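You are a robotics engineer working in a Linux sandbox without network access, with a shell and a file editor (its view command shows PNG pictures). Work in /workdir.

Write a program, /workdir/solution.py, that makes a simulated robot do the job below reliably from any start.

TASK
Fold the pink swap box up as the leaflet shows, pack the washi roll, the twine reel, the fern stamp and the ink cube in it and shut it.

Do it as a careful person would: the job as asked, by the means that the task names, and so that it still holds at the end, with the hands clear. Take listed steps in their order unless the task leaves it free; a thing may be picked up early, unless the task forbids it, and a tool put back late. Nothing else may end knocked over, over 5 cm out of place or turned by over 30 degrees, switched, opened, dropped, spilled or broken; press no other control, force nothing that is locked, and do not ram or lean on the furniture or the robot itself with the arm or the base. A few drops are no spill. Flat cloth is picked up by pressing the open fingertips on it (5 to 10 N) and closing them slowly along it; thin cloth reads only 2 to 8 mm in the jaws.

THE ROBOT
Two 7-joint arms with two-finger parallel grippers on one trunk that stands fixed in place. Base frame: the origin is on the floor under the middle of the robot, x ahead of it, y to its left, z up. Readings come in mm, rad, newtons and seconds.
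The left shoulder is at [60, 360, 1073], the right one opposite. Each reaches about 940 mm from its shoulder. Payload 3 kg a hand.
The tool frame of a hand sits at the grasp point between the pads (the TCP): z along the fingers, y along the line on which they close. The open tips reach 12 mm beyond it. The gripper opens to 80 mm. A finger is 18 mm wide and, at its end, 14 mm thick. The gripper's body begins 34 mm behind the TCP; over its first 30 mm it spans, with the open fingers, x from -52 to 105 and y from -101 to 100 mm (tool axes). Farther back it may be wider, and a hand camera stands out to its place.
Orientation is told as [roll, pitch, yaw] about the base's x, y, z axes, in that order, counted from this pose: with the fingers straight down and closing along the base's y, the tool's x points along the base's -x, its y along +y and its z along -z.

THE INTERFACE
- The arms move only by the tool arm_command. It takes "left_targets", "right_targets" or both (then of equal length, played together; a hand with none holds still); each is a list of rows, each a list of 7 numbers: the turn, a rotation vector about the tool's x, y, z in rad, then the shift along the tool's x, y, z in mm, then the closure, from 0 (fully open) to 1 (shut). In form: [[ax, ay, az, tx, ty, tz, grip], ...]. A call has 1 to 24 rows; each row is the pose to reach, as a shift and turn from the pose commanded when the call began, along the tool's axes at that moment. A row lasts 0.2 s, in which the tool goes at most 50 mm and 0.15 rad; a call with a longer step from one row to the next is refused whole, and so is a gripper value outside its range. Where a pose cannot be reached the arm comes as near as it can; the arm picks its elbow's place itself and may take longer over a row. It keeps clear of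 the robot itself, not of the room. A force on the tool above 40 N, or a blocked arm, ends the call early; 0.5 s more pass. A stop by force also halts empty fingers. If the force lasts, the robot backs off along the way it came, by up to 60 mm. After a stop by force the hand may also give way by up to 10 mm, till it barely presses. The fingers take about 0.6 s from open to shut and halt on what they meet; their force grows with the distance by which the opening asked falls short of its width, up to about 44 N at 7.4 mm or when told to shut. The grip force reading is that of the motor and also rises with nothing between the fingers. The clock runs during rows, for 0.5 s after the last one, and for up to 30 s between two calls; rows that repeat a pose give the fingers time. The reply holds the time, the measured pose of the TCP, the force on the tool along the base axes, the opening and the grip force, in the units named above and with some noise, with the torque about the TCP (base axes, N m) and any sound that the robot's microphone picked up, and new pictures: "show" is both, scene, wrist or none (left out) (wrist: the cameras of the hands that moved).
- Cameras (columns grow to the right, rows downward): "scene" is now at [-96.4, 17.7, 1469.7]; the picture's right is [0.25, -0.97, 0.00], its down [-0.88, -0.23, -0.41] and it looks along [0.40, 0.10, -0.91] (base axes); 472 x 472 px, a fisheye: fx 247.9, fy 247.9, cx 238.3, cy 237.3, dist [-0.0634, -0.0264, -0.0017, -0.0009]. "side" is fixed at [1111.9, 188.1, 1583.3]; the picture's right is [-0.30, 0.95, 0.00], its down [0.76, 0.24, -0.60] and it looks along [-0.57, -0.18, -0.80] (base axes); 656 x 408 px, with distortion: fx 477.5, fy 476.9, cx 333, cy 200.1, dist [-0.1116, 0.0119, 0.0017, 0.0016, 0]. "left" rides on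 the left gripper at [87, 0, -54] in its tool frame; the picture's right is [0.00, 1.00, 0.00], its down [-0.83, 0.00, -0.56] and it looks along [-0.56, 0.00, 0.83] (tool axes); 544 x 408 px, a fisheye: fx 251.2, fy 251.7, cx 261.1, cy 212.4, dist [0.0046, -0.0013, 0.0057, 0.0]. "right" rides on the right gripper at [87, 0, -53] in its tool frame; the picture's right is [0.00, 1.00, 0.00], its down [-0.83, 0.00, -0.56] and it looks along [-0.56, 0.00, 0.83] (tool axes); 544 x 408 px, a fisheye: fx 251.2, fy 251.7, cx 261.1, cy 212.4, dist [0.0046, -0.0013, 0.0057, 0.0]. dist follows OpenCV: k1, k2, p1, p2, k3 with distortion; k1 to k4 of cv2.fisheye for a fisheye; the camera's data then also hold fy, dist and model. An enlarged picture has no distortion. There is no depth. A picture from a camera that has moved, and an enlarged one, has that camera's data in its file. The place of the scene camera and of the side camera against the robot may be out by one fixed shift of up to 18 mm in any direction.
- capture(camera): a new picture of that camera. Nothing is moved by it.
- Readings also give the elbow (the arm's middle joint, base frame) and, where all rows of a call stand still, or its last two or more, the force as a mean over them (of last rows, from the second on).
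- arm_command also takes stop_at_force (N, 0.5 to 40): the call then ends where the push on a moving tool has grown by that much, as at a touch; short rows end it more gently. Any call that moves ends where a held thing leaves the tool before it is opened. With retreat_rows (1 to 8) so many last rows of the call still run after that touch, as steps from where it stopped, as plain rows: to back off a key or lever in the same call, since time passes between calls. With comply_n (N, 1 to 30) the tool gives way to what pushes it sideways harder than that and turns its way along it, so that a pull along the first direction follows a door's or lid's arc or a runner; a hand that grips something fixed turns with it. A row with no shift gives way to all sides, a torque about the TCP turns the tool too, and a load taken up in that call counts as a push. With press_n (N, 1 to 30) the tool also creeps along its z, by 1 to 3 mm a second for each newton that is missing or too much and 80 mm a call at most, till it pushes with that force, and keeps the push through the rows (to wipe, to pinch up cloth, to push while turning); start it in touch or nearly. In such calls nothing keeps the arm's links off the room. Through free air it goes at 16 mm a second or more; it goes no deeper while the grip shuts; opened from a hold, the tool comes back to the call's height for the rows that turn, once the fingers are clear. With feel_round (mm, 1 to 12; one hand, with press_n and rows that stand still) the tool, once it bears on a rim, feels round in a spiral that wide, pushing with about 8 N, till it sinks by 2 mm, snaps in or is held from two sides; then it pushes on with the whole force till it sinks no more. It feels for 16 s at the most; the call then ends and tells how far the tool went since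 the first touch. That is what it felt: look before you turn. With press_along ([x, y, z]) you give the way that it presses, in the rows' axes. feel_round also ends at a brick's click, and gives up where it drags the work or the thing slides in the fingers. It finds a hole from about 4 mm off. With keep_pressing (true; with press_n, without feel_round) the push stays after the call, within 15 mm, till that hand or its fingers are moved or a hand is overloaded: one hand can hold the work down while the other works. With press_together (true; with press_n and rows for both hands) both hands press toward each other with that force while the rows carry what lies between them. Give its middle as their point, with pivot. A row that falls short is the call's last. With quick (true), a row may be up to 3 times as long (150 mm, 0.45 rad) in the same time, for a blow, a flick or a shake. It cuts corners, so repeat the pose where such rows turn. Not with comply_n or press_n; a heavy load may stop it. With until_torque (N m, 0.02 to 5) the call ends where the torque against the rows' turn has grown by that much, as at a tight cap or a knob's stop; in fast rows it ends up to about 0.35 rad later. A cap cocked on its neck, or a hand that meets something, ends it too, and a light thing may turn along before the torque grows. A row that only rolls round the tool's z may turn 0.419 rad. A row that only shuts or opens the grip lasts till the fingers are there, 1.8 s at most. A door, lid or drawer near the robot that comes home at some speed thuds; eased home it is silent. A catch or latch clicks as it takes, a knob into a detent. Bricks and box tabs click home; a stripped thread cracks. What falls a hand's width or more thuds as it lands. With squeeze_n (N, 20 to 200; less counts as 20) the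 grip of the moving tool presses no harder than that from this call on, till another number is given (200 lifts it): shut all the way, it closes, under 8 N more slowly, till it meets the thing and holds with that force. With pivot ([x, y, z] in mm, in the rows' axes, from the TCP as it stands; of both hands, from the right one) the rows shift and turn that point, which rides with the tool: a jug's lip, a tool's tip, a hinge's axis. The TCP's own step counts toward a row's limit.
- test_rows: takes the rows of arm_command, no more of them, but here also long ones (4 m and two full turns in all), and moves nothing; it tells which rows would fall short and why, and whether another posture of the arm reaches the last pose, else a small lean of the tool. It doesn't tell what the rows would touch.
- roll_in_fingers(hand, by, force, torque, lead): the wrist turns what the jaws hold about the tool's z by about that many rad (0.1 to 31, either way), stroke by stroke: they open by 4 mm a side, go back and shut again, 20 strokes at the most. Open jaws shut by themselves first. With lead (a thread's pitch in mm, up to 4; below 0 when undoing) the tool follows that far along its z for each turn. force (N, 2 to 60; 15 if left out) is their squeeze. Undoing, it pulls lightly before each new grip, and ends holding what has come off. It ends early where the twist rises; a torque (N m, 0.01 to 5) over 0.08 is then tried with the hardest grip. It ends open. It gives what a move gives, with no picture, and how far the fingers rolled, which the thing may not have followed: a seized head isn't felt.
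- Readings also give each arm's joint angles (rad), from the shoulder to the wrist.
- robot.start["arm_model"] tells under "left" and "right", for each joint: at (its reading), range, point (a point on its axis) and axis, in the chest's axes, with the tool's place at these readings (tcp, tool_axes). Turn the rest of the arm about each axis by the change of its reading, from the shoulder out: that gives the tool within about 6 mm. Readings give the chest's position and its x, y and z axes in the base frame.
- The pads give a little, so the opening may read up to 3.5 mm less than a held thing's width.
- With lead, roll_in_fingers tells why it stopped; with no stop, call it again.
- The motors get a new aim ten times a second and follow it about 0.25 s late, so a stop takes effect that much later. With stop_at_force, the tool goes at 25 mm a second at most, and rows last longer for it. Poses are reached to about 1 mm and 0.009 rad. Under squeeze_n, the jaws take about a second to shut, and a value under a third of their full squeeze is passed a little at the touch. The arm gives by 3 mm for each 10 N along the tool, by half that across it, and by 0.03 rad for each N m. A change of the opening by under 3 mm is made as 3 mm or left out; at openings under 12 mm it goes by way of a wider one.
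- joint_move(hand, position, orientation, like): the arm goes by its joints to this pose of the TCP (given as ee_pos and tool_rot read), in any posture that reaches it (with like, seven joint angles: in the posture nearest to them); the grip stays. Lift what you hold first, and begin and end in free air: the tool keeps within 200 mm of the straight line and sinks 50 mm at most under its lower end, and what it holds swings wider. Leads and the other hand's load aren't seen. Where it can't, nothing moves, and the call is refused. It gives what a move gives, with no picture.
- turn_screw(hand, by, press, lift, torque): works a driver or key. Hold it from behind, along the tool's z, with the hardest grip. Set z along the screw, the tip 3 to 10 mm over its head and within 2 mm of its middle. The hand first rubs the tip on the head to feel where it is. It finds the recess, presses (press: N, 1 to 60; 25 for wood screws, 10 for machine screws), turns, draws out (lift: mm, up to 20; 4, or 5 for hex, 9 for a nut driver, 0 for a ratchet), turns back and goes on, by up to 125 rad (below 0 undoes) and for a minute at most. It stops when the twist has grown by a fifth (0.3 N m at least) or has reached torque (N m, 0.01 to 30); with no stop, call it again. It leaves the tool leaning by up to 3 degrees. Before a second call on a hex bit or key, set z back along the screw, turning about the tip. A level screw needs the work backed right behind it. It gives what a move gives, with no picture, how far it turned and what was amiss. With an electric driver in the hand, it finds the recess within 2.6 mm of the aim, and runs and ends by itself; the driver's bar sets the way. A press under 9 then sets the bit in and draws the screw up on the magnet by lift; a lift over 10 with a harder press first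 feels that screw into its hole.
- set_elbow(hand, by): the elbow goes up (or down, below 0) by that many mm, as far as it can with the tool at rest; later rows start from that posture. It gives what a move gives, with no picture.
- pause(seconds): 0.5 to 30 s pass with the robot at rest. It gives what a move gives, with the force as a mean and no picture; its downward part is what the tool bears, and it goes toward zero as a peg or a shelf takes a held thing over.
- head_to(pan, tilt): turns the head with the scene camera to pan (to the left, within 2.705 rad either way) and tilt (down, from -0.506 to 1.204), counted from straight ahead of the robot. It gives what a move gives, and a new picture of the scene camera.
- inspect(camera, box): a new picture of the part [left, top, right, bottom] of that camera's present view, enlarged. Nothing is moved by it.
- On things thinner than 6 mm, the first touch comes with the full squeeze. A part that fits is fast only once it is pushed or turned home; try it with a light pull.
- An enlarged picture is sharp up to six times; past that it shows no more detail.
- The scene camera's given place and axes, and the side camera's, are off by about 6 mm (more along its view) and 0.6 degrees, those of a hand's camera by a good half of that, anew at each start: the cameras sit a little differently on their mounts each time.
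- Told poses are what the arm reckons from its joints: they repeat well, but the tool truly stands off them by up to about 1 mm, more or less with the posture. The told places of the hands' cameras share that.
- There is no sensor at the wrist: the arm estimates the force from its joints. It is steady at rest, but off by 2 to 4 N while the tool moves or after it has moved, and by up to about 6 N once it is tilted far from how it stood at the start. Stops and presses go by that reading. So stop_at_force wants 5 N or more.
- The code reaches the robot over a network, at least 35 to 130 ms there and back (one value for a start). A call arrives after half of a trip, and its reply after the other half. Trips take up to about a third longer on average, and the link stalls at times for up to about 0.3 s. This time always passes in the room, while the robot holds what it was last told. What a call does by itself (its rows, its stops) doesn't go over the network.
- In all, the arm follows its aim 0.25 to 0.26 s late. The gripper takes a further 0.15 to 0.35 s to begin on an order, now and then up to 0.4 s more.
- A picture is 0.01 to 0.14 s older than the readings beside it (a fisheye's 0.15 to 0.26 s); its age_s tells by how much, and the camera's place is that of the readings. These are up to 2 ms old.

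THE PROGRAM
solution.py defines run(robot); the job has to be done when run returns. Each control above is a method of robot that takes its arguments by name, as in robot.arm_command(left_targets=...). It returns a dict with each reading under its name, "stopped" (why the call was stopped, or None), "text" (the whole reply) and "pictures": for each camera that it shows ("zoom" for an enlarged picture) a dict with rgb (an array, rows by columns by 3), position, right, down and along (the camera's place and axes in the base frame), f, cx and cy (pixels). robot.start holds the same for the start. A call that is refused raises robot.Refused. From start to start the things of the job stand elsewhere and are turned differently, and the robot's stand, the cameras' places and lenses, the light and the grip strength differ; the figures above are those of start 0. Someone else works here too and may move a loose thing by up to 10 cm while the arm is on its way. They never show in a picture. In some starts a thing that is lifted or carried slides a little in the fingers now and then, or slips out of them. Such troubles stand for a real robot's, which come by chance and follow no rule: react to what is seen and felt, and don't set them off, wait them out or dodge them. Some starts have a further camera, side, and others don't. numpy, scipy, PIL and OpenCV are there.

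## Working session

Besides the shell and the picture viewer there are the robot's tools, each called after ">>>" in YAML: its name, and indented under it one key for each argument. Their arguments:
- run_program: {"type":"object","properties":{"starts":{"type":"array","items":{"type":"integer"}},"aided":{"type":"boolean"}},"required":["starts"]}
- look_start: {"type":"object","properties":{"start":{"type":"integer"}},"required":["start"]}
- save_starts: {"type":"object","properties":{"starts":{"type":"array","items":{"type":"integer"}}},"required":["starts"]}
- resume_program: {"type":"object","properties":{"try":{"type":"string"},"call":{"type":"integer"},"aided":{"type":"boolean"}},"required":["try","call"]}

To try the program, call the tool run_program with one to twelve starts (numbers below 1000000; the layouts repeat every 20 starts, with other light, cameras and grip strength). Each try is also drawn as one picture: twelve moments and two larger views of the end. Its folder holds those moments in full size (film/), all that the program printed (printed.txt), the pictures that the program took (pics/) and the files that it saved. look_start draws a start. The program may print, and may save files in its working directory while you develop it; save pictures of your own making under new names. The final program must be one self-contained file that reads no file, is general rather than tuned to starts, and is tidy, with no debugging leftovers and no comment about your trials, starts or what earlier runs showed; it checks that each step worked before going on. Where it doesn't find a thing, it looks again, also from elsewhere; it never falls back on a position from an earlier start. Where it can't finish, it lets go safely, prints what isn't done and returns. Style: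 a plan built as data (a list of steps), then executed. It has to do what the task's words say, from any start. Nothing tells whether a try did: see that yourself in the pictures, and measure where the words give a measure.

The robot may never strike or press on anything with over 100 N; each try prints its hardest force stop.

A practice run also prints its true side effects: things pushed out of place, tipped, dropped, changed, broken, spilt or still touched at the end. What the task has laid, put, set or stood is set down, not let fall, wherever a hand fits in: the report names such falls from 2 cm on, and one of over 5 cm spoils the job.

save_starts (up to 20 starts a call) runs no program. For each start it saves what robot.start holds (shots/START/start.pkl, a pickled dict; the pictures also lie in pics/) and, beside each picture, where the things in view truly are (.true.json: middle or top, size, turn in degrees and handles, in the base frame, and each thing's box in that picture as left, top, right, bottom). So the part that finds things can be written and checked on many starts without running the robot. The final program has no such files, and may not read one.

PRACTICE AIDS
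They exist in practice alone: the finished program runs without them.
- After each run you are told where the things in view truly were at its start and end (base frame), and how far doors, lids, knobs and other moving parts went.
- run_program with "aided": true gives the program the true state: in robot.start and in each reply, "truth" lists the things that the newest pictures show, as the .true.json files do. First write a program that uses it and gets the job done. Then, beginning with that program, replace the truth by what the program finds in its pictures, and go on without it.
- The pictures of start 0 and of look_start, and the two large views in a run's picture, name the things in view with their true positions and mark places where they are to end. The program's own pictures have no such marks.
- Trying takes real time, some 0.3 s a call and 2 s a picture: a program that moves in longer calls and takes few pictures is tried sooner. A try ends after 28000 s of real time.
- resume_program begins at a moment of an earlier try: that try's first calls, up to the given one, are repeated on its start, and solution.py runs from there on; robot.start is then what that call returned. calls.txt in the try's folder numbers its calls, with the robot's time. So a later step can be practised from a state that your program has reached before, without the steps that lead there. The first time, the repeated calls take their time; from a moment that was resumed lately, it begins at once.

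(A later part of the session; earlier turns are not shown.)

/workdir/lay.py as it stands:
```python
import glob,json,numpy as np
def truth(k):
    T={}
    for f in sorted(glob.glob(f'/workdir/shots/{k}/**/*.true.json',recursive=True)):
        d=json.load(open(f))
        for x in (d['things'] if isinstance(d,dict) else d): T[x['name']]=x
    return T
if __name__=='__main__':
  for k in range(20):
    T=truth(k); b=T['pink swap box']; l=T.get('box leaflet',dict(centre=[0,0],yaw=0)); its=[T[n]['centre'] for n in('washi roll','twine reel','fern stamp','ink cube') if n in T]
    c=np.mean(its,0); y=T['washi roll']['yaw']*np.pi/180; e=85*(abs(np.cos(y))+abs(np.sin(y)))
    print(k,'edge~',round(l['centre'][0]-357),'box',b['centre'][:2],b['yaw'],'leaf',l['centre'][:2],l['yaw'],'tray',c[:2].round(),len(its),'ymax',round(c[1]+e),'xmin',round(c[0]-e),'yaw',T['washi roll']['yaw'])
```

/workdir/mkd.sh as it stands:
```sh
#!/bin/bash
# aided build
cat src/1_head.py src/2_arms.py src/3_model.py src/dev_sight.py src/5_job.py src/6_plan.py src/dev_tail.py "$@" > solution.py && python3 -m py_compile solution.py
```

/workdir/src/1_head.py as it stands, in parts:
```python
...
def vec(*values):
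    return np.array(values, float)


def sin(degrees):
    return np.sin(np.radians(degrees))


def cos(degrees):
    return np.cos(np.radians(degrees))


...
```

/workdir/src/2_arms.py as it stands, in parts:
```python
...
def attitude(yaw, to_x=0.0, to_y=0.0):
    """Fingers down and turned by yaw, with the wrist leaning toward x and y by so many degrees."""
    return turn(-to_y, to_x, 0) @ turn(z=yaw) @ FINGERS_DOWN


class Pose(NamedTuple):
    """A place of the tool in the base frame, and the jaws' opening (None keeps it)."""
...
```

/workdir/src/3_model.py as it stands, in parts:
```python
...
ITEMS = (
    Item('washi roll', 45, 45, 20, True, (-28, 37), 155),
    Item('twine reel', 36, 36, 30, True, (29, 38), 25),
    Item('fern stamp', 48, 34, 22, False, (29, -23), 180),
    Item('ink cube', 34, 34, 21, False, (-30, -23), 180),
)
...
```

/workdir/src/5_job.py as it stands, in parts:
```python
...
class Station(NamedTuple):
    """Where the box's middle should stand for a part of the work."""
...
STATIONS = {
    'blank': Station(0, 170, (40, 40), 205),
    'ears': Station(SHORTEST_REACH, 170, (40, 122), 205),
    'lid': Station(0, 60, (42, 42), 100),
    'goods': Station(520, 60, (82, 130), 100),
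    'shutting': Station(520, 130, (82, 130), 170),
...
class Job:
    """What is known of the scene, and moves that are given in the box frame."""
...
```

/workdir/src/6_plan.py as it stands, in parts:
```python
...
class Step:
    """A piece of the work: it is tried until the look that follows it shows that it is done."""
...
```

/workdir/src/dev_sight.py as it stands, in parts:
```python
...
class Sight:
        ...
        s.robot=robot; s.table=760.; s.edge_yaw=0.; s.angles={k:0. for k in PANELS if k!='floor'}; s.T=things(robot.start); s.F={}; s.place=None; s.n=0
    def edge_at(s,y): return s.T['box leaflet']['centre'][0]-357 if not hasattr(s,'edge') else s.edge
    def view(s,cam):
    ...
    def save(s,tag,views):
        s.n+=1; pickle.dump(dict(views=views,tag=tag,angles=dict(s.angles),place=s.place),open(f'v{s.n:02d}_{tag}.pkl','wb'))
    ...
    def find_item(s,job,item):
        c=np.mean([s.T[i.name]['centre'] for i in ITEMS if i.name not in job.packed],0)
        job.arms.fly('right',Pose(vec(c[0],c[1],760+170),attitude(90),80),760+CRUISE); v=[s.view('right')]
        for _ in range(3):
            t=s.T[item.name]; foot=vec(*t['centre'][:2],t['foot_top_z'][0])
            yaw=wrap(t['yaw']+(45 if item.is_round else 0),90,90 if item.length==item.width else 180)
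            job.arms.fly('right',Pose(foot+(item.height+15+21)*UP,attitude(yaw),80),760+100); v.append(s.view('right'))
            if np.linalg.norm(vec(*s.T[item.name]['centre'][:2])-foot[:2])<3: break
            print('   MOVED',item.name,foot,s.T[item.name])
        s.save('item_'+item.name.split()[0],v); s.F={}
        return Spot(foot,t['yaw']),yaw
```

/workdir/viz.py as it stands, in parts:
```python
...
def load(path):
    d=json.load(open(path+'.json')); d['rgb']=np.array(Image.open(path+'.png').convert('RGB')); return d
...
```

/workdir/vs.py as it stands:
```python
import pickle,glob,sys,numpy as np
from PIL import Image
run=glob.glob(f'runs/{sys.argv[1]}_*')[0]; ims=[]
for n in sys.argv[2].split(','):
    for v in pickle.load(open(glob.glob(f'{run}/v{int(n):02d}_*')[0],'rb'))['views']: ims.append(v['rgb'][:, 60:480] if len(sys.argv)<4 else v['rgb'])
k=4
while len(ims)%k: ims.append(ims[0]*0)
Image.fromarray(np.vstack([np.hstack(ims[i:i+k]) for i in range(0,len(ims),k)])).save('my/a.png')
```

View /workdir/my/a.png

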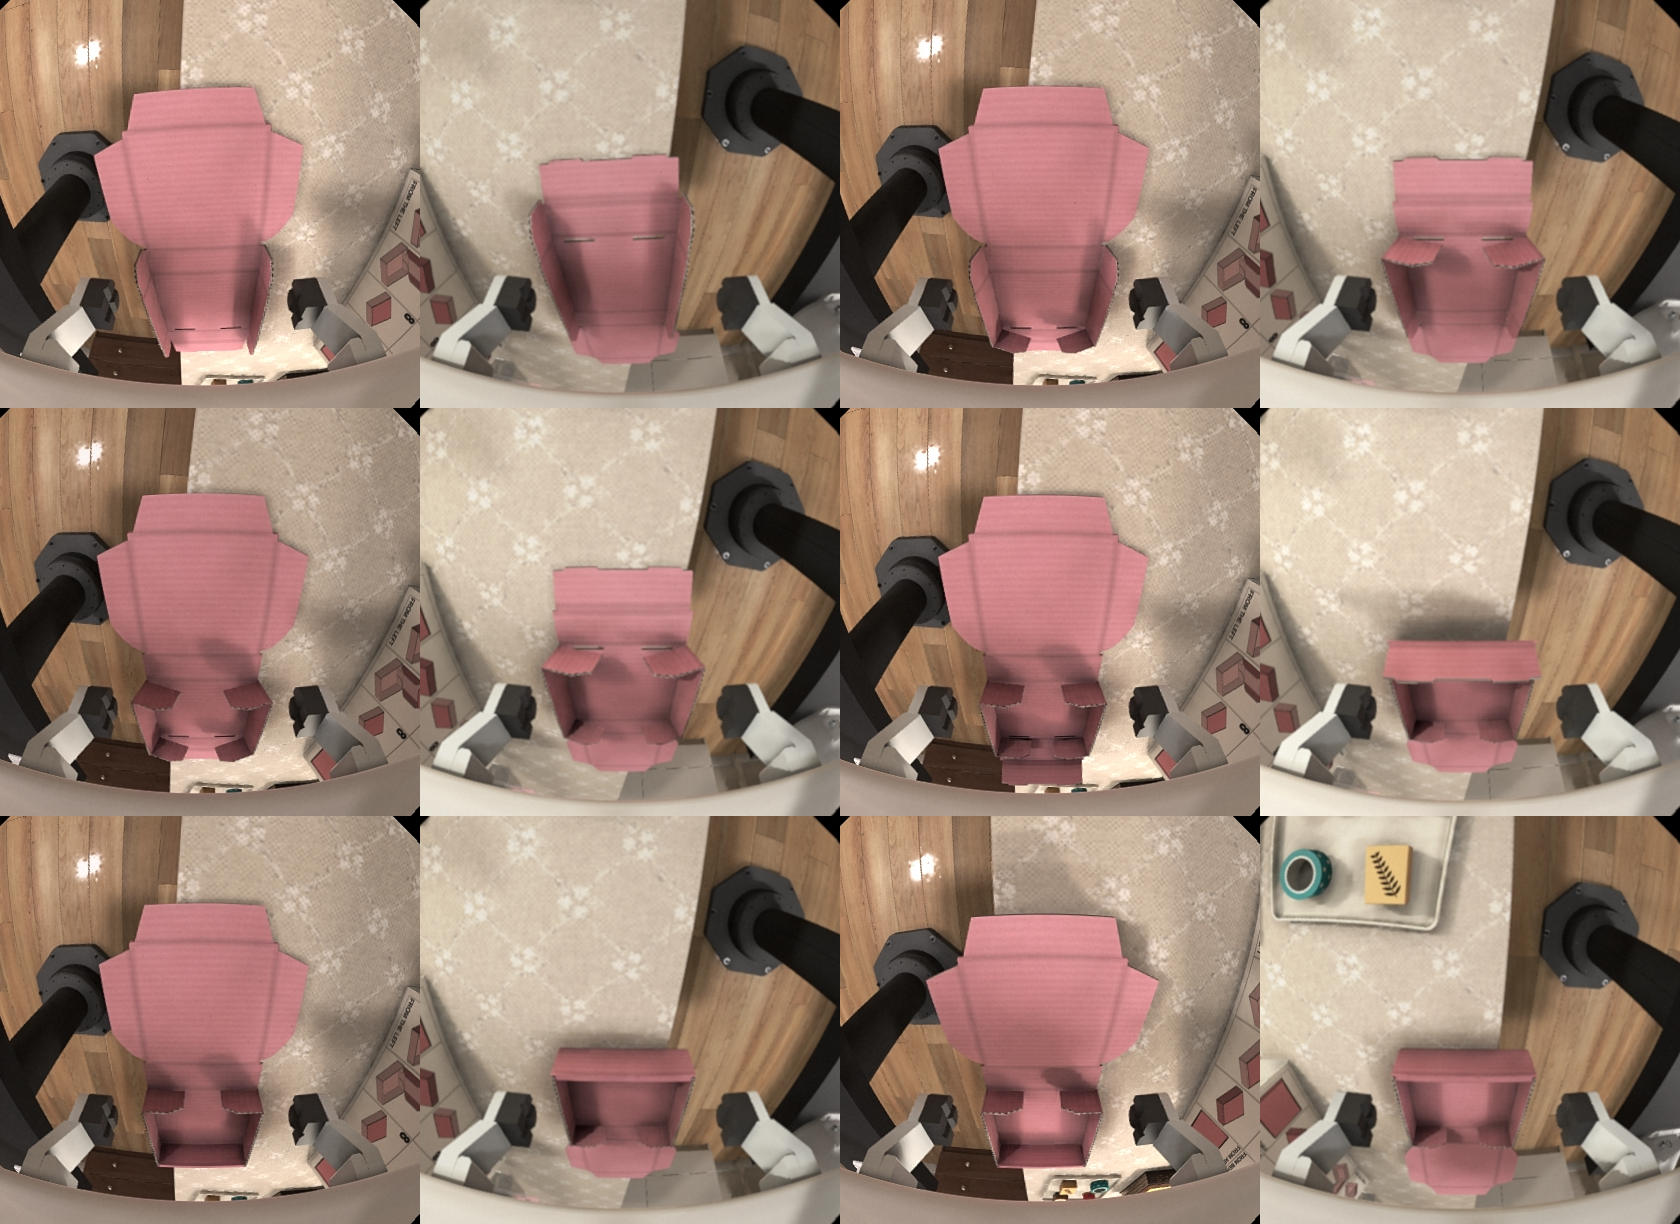

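```bash
cd /workdir; python3 vs.py 053 16,18,20,25,27,28
```

```text
(no output)
```

View /workdir/my/a.png

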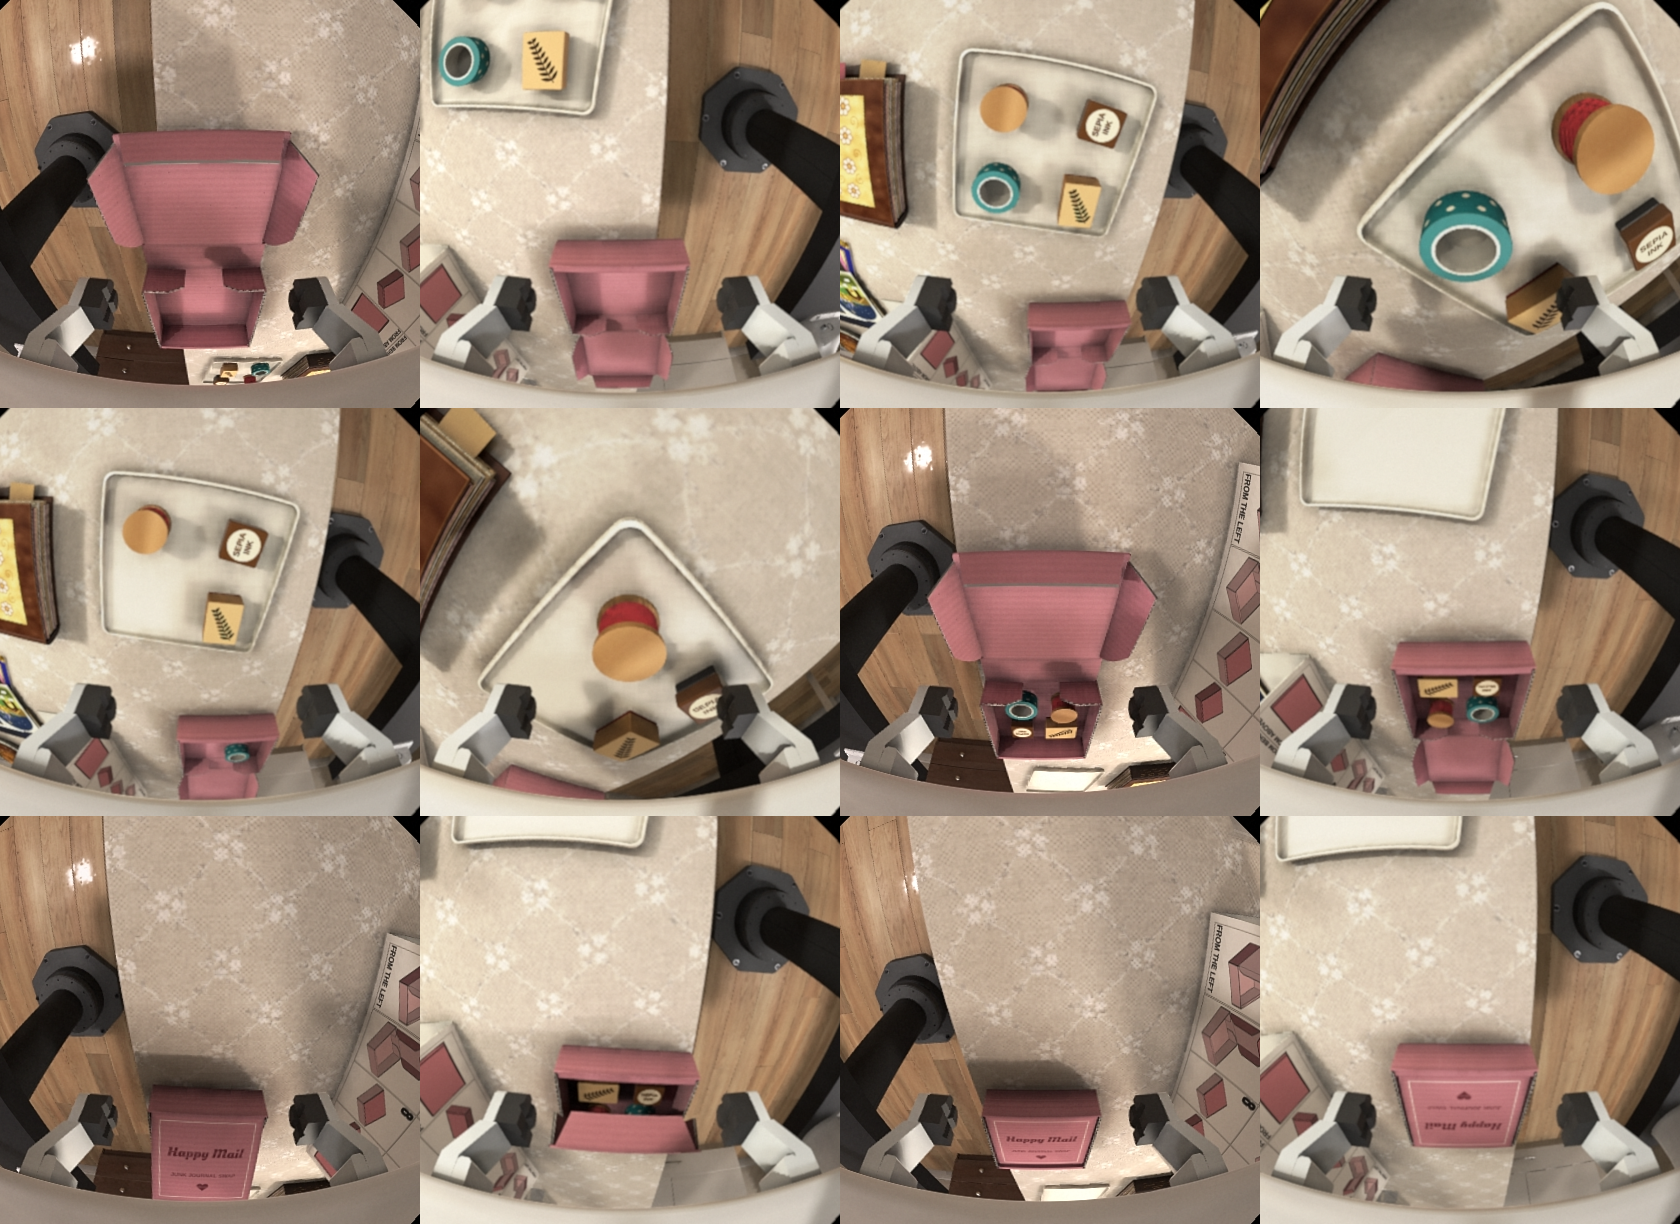

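```bash
cd /workdir; python3 - <<'E'
from lay import truth
import numpy as np
ED={2:480,5:358,10:558,14:458,15:498,19:498}
for k in range(20):
    T=truth(k); b=T['pink swap box']; e=T['box leaflet']['centre'][0]-357 if 'box leaflet' in T else ED[k]
    P=np.array([T[n]['centre'] for n in('washi roll','twine reel','fern stamp','ink cube')]); y=np.radians(T['washi roll']['yaw']); c=P.mean(0)
    print(k,e,'blank',b['centre'][:2],'tray',c[:2].round(),'depth',round(c[0]-e),'end',round(c[1]+85*(abs(np.cos(y))+abs(np.sin(y)))),'est',P[:,1].max()+64,'yaw',T['washi roll']['yaw'], T.get('cream goods tray',{}).get('yaw'))
E
python3 - <<'E'
import pickle,numpy as np
from PIL import Image
ims=[]
for k in range(20):
    s=pickle.load(open(f'/workdir/shots/{k}/start.pkl','rb')); ims.append(np.array(Image.fromarray(s['pictures']['scene']['rgb']).resize((400,400))))
    if k<3: print(s['head pan, tilt'] if 'head pan, tilt' in s else list(s), s['pictures']['scene']['rgb'].shape,s['pictures']['left']['rgb'].shape)
Image.fromarray(np.vstack([np.hstack(ims[i:i+5]) for i in range(0,20,5)])).save('/workdir/my/a.png')
E
```

```text
0 498.0 blank [646.0, 144.0] tray [ 633. -255.] depth 135 end -157 est -145.0 yaw -100.0 None
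1 408.0 blank [557.0, 241.0] tray [ 543. -126.] depth 135 end -37 est -20.0 yaw -177.0 -177.0
2 480 blank [637.0, 154.0] tray [ 627. -107.] depth 147 end -18 est -1.0 yaw -3.0 -3.0
3 558.0 blank [725.0, 219.0] tray [ 698. -125.] depth 140 end -34 est -18.0 yaw 4.0 4.0
4 458.0 blank [580.0, 232.0] tray [562. -99.] depth 104 end -2 est 11.0 yaw -81.0 -81.0
5 358 blank [502.0, 80.0] tray [ 474. -252.] depth 116 end -136 est -133.0 yaw 30.0 30.0
6 358.0 blank [524.0, 226.0] tray [ 482. -132.] depth 124 end -23 est -17.0 yaw -20.0 -20.0
7 400.0 blank [541.0, 128.0] tray [ 536. -151.] depth 136 end -47 est -38.0 yaw -105.0 None
8 508.0 blank [650.0, 86.0] tray [ 628. -214.] depth 120 end -110 est -102.0 yaw -105.0 -105.0
9 408.0 blank [530.0, 87.0] tray [ 490. -190.] depth 82 end -99 est -83.0 yaw -176.0 -176.0
10 558 blank [712.0, 87.0] tray [ 699. -252.] depth 141 end -160 est -145.0 yaw -5.0 -5.0
11 398.0 blank [555.0, 222.0] tray [ 516. -160.] depth 118 end -50 est -44.0 yaw -112.0 -112.0
12 448.0 blank [612.0, 49.0] tray [ 600. -267.] depth 152 end -175 est -160.0 yaw -5.0 -5.0
13 358.0 blank [495.0, 162.0] tray [ 479. -138.] depth 121 end -49 est -32.0 yaw -93.0 -93.0
14 458 blank [599.0, 263.0] tray [590. -46.] depth 132 end 41 est 59.0 yaw -92.0 -92.0
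15 498 blank [629.0, 235.0] tray [638. -40.] depth 140 end 48 est 66.0 yaw -92.0 -92.0
16 448.0 blank [589.0, 172.0] tray [ 583. -138.] depth 135 end -49 est -33.0 yaw -87.0 -87.0
17 458.0 blank [586.0, 40.0] tray [ 552. -279.] depth 94 end -186 est -171.0 yaw -96.0 -96.0
18 508.0 blank [632.0, 141.0] tray [ 625. -143.] depth 117 end -58 est -39.0 yaw -90.0 -90.0
19 498 blank [630.0, 188.0] tray [ 635. -140.] depth 137 end -55 est -36.0 yaw -90.0 -90.0
[0.257, 1.145] (472, 472, 3) (408, 544, 3)
[0.59, 0.698] (472, 472, 3) (408, 544, 3)
[0.136, 0.604] (472, 472, 3) (408, 544, 3)
```

View /workdir/my/a.png

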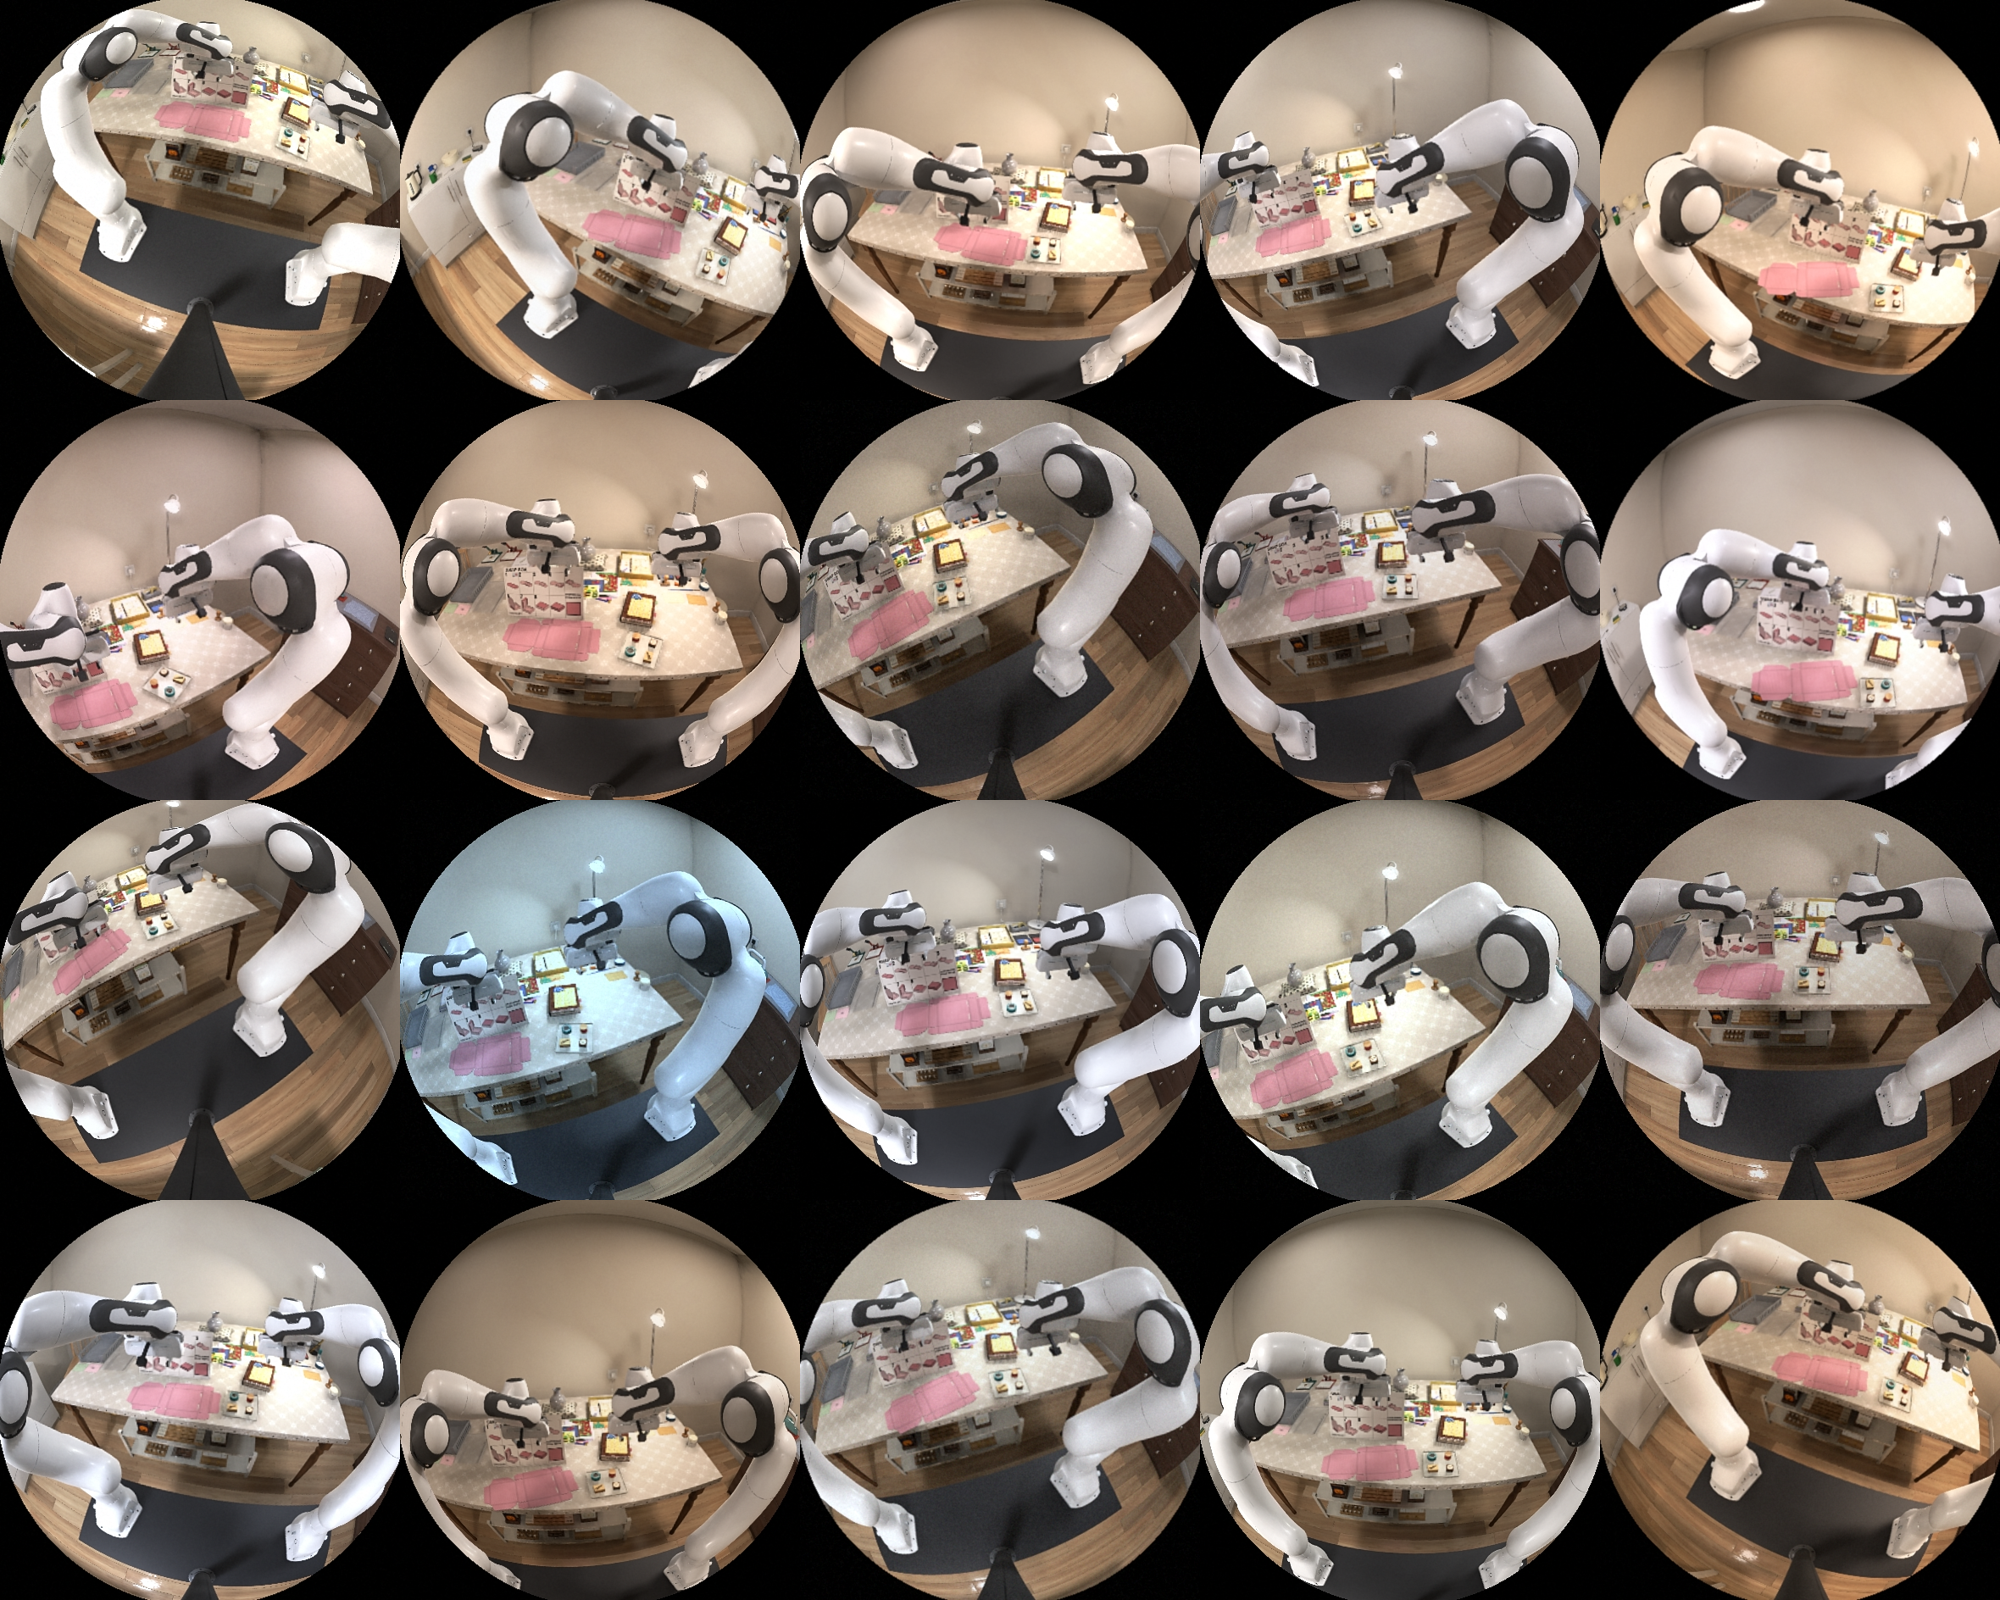

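```bash
cd /workdir; python3 - <<'E'
p='src/dev_sight.py'; s=open(p).read()
s=s.replace("Pose(vec(c[0],c[1],760+170),attitude(90),80)","Pose(vec(c[0],c[1]+75,760+170),attitude(90),80)")
s=s.replace("def edge_at(s,y): return s.T['box leaflet']['centre'][0]-357 if not hasattr(s,'edge') else s.edge","def edge_at(s,y): return s.T['box leaflet']['centre'][0]-357 if not hasattr(s,'edge') else s.edge")
open(p,'w').write(s)
p='src/5_job.py'; s=open(p).read()
s=s.replace("'lid': Station(0, 60, (42, 42), 100)","'lid': Station(0, 60, (42, 42), 105)").replace("Station(520, 60, (82, 130), 100)","Station(520, 60, (82, 130), 98)")
open(p,'w').write(s)
E
cat > src/dev_pack.py <<'E'
STATIONS['flat']=Station(520,110,(122,125),182)
PLAN=[Step('drag',drag_blank,('flat',),check=Job.overhangs,tries=4),*(Step(f'pack the {item.name}', pack, (item,), check=Job.holds, tries=3) for item in ITEMS)]
_look=Job.look
def look(self,loose):
    if not self.packed and 'item' not in ''.join(TRACE[-12:]): _look(self,loose)
Job.look=look
E
./mkd.sh src/dev_pack.py
```

```text
(no output)
```

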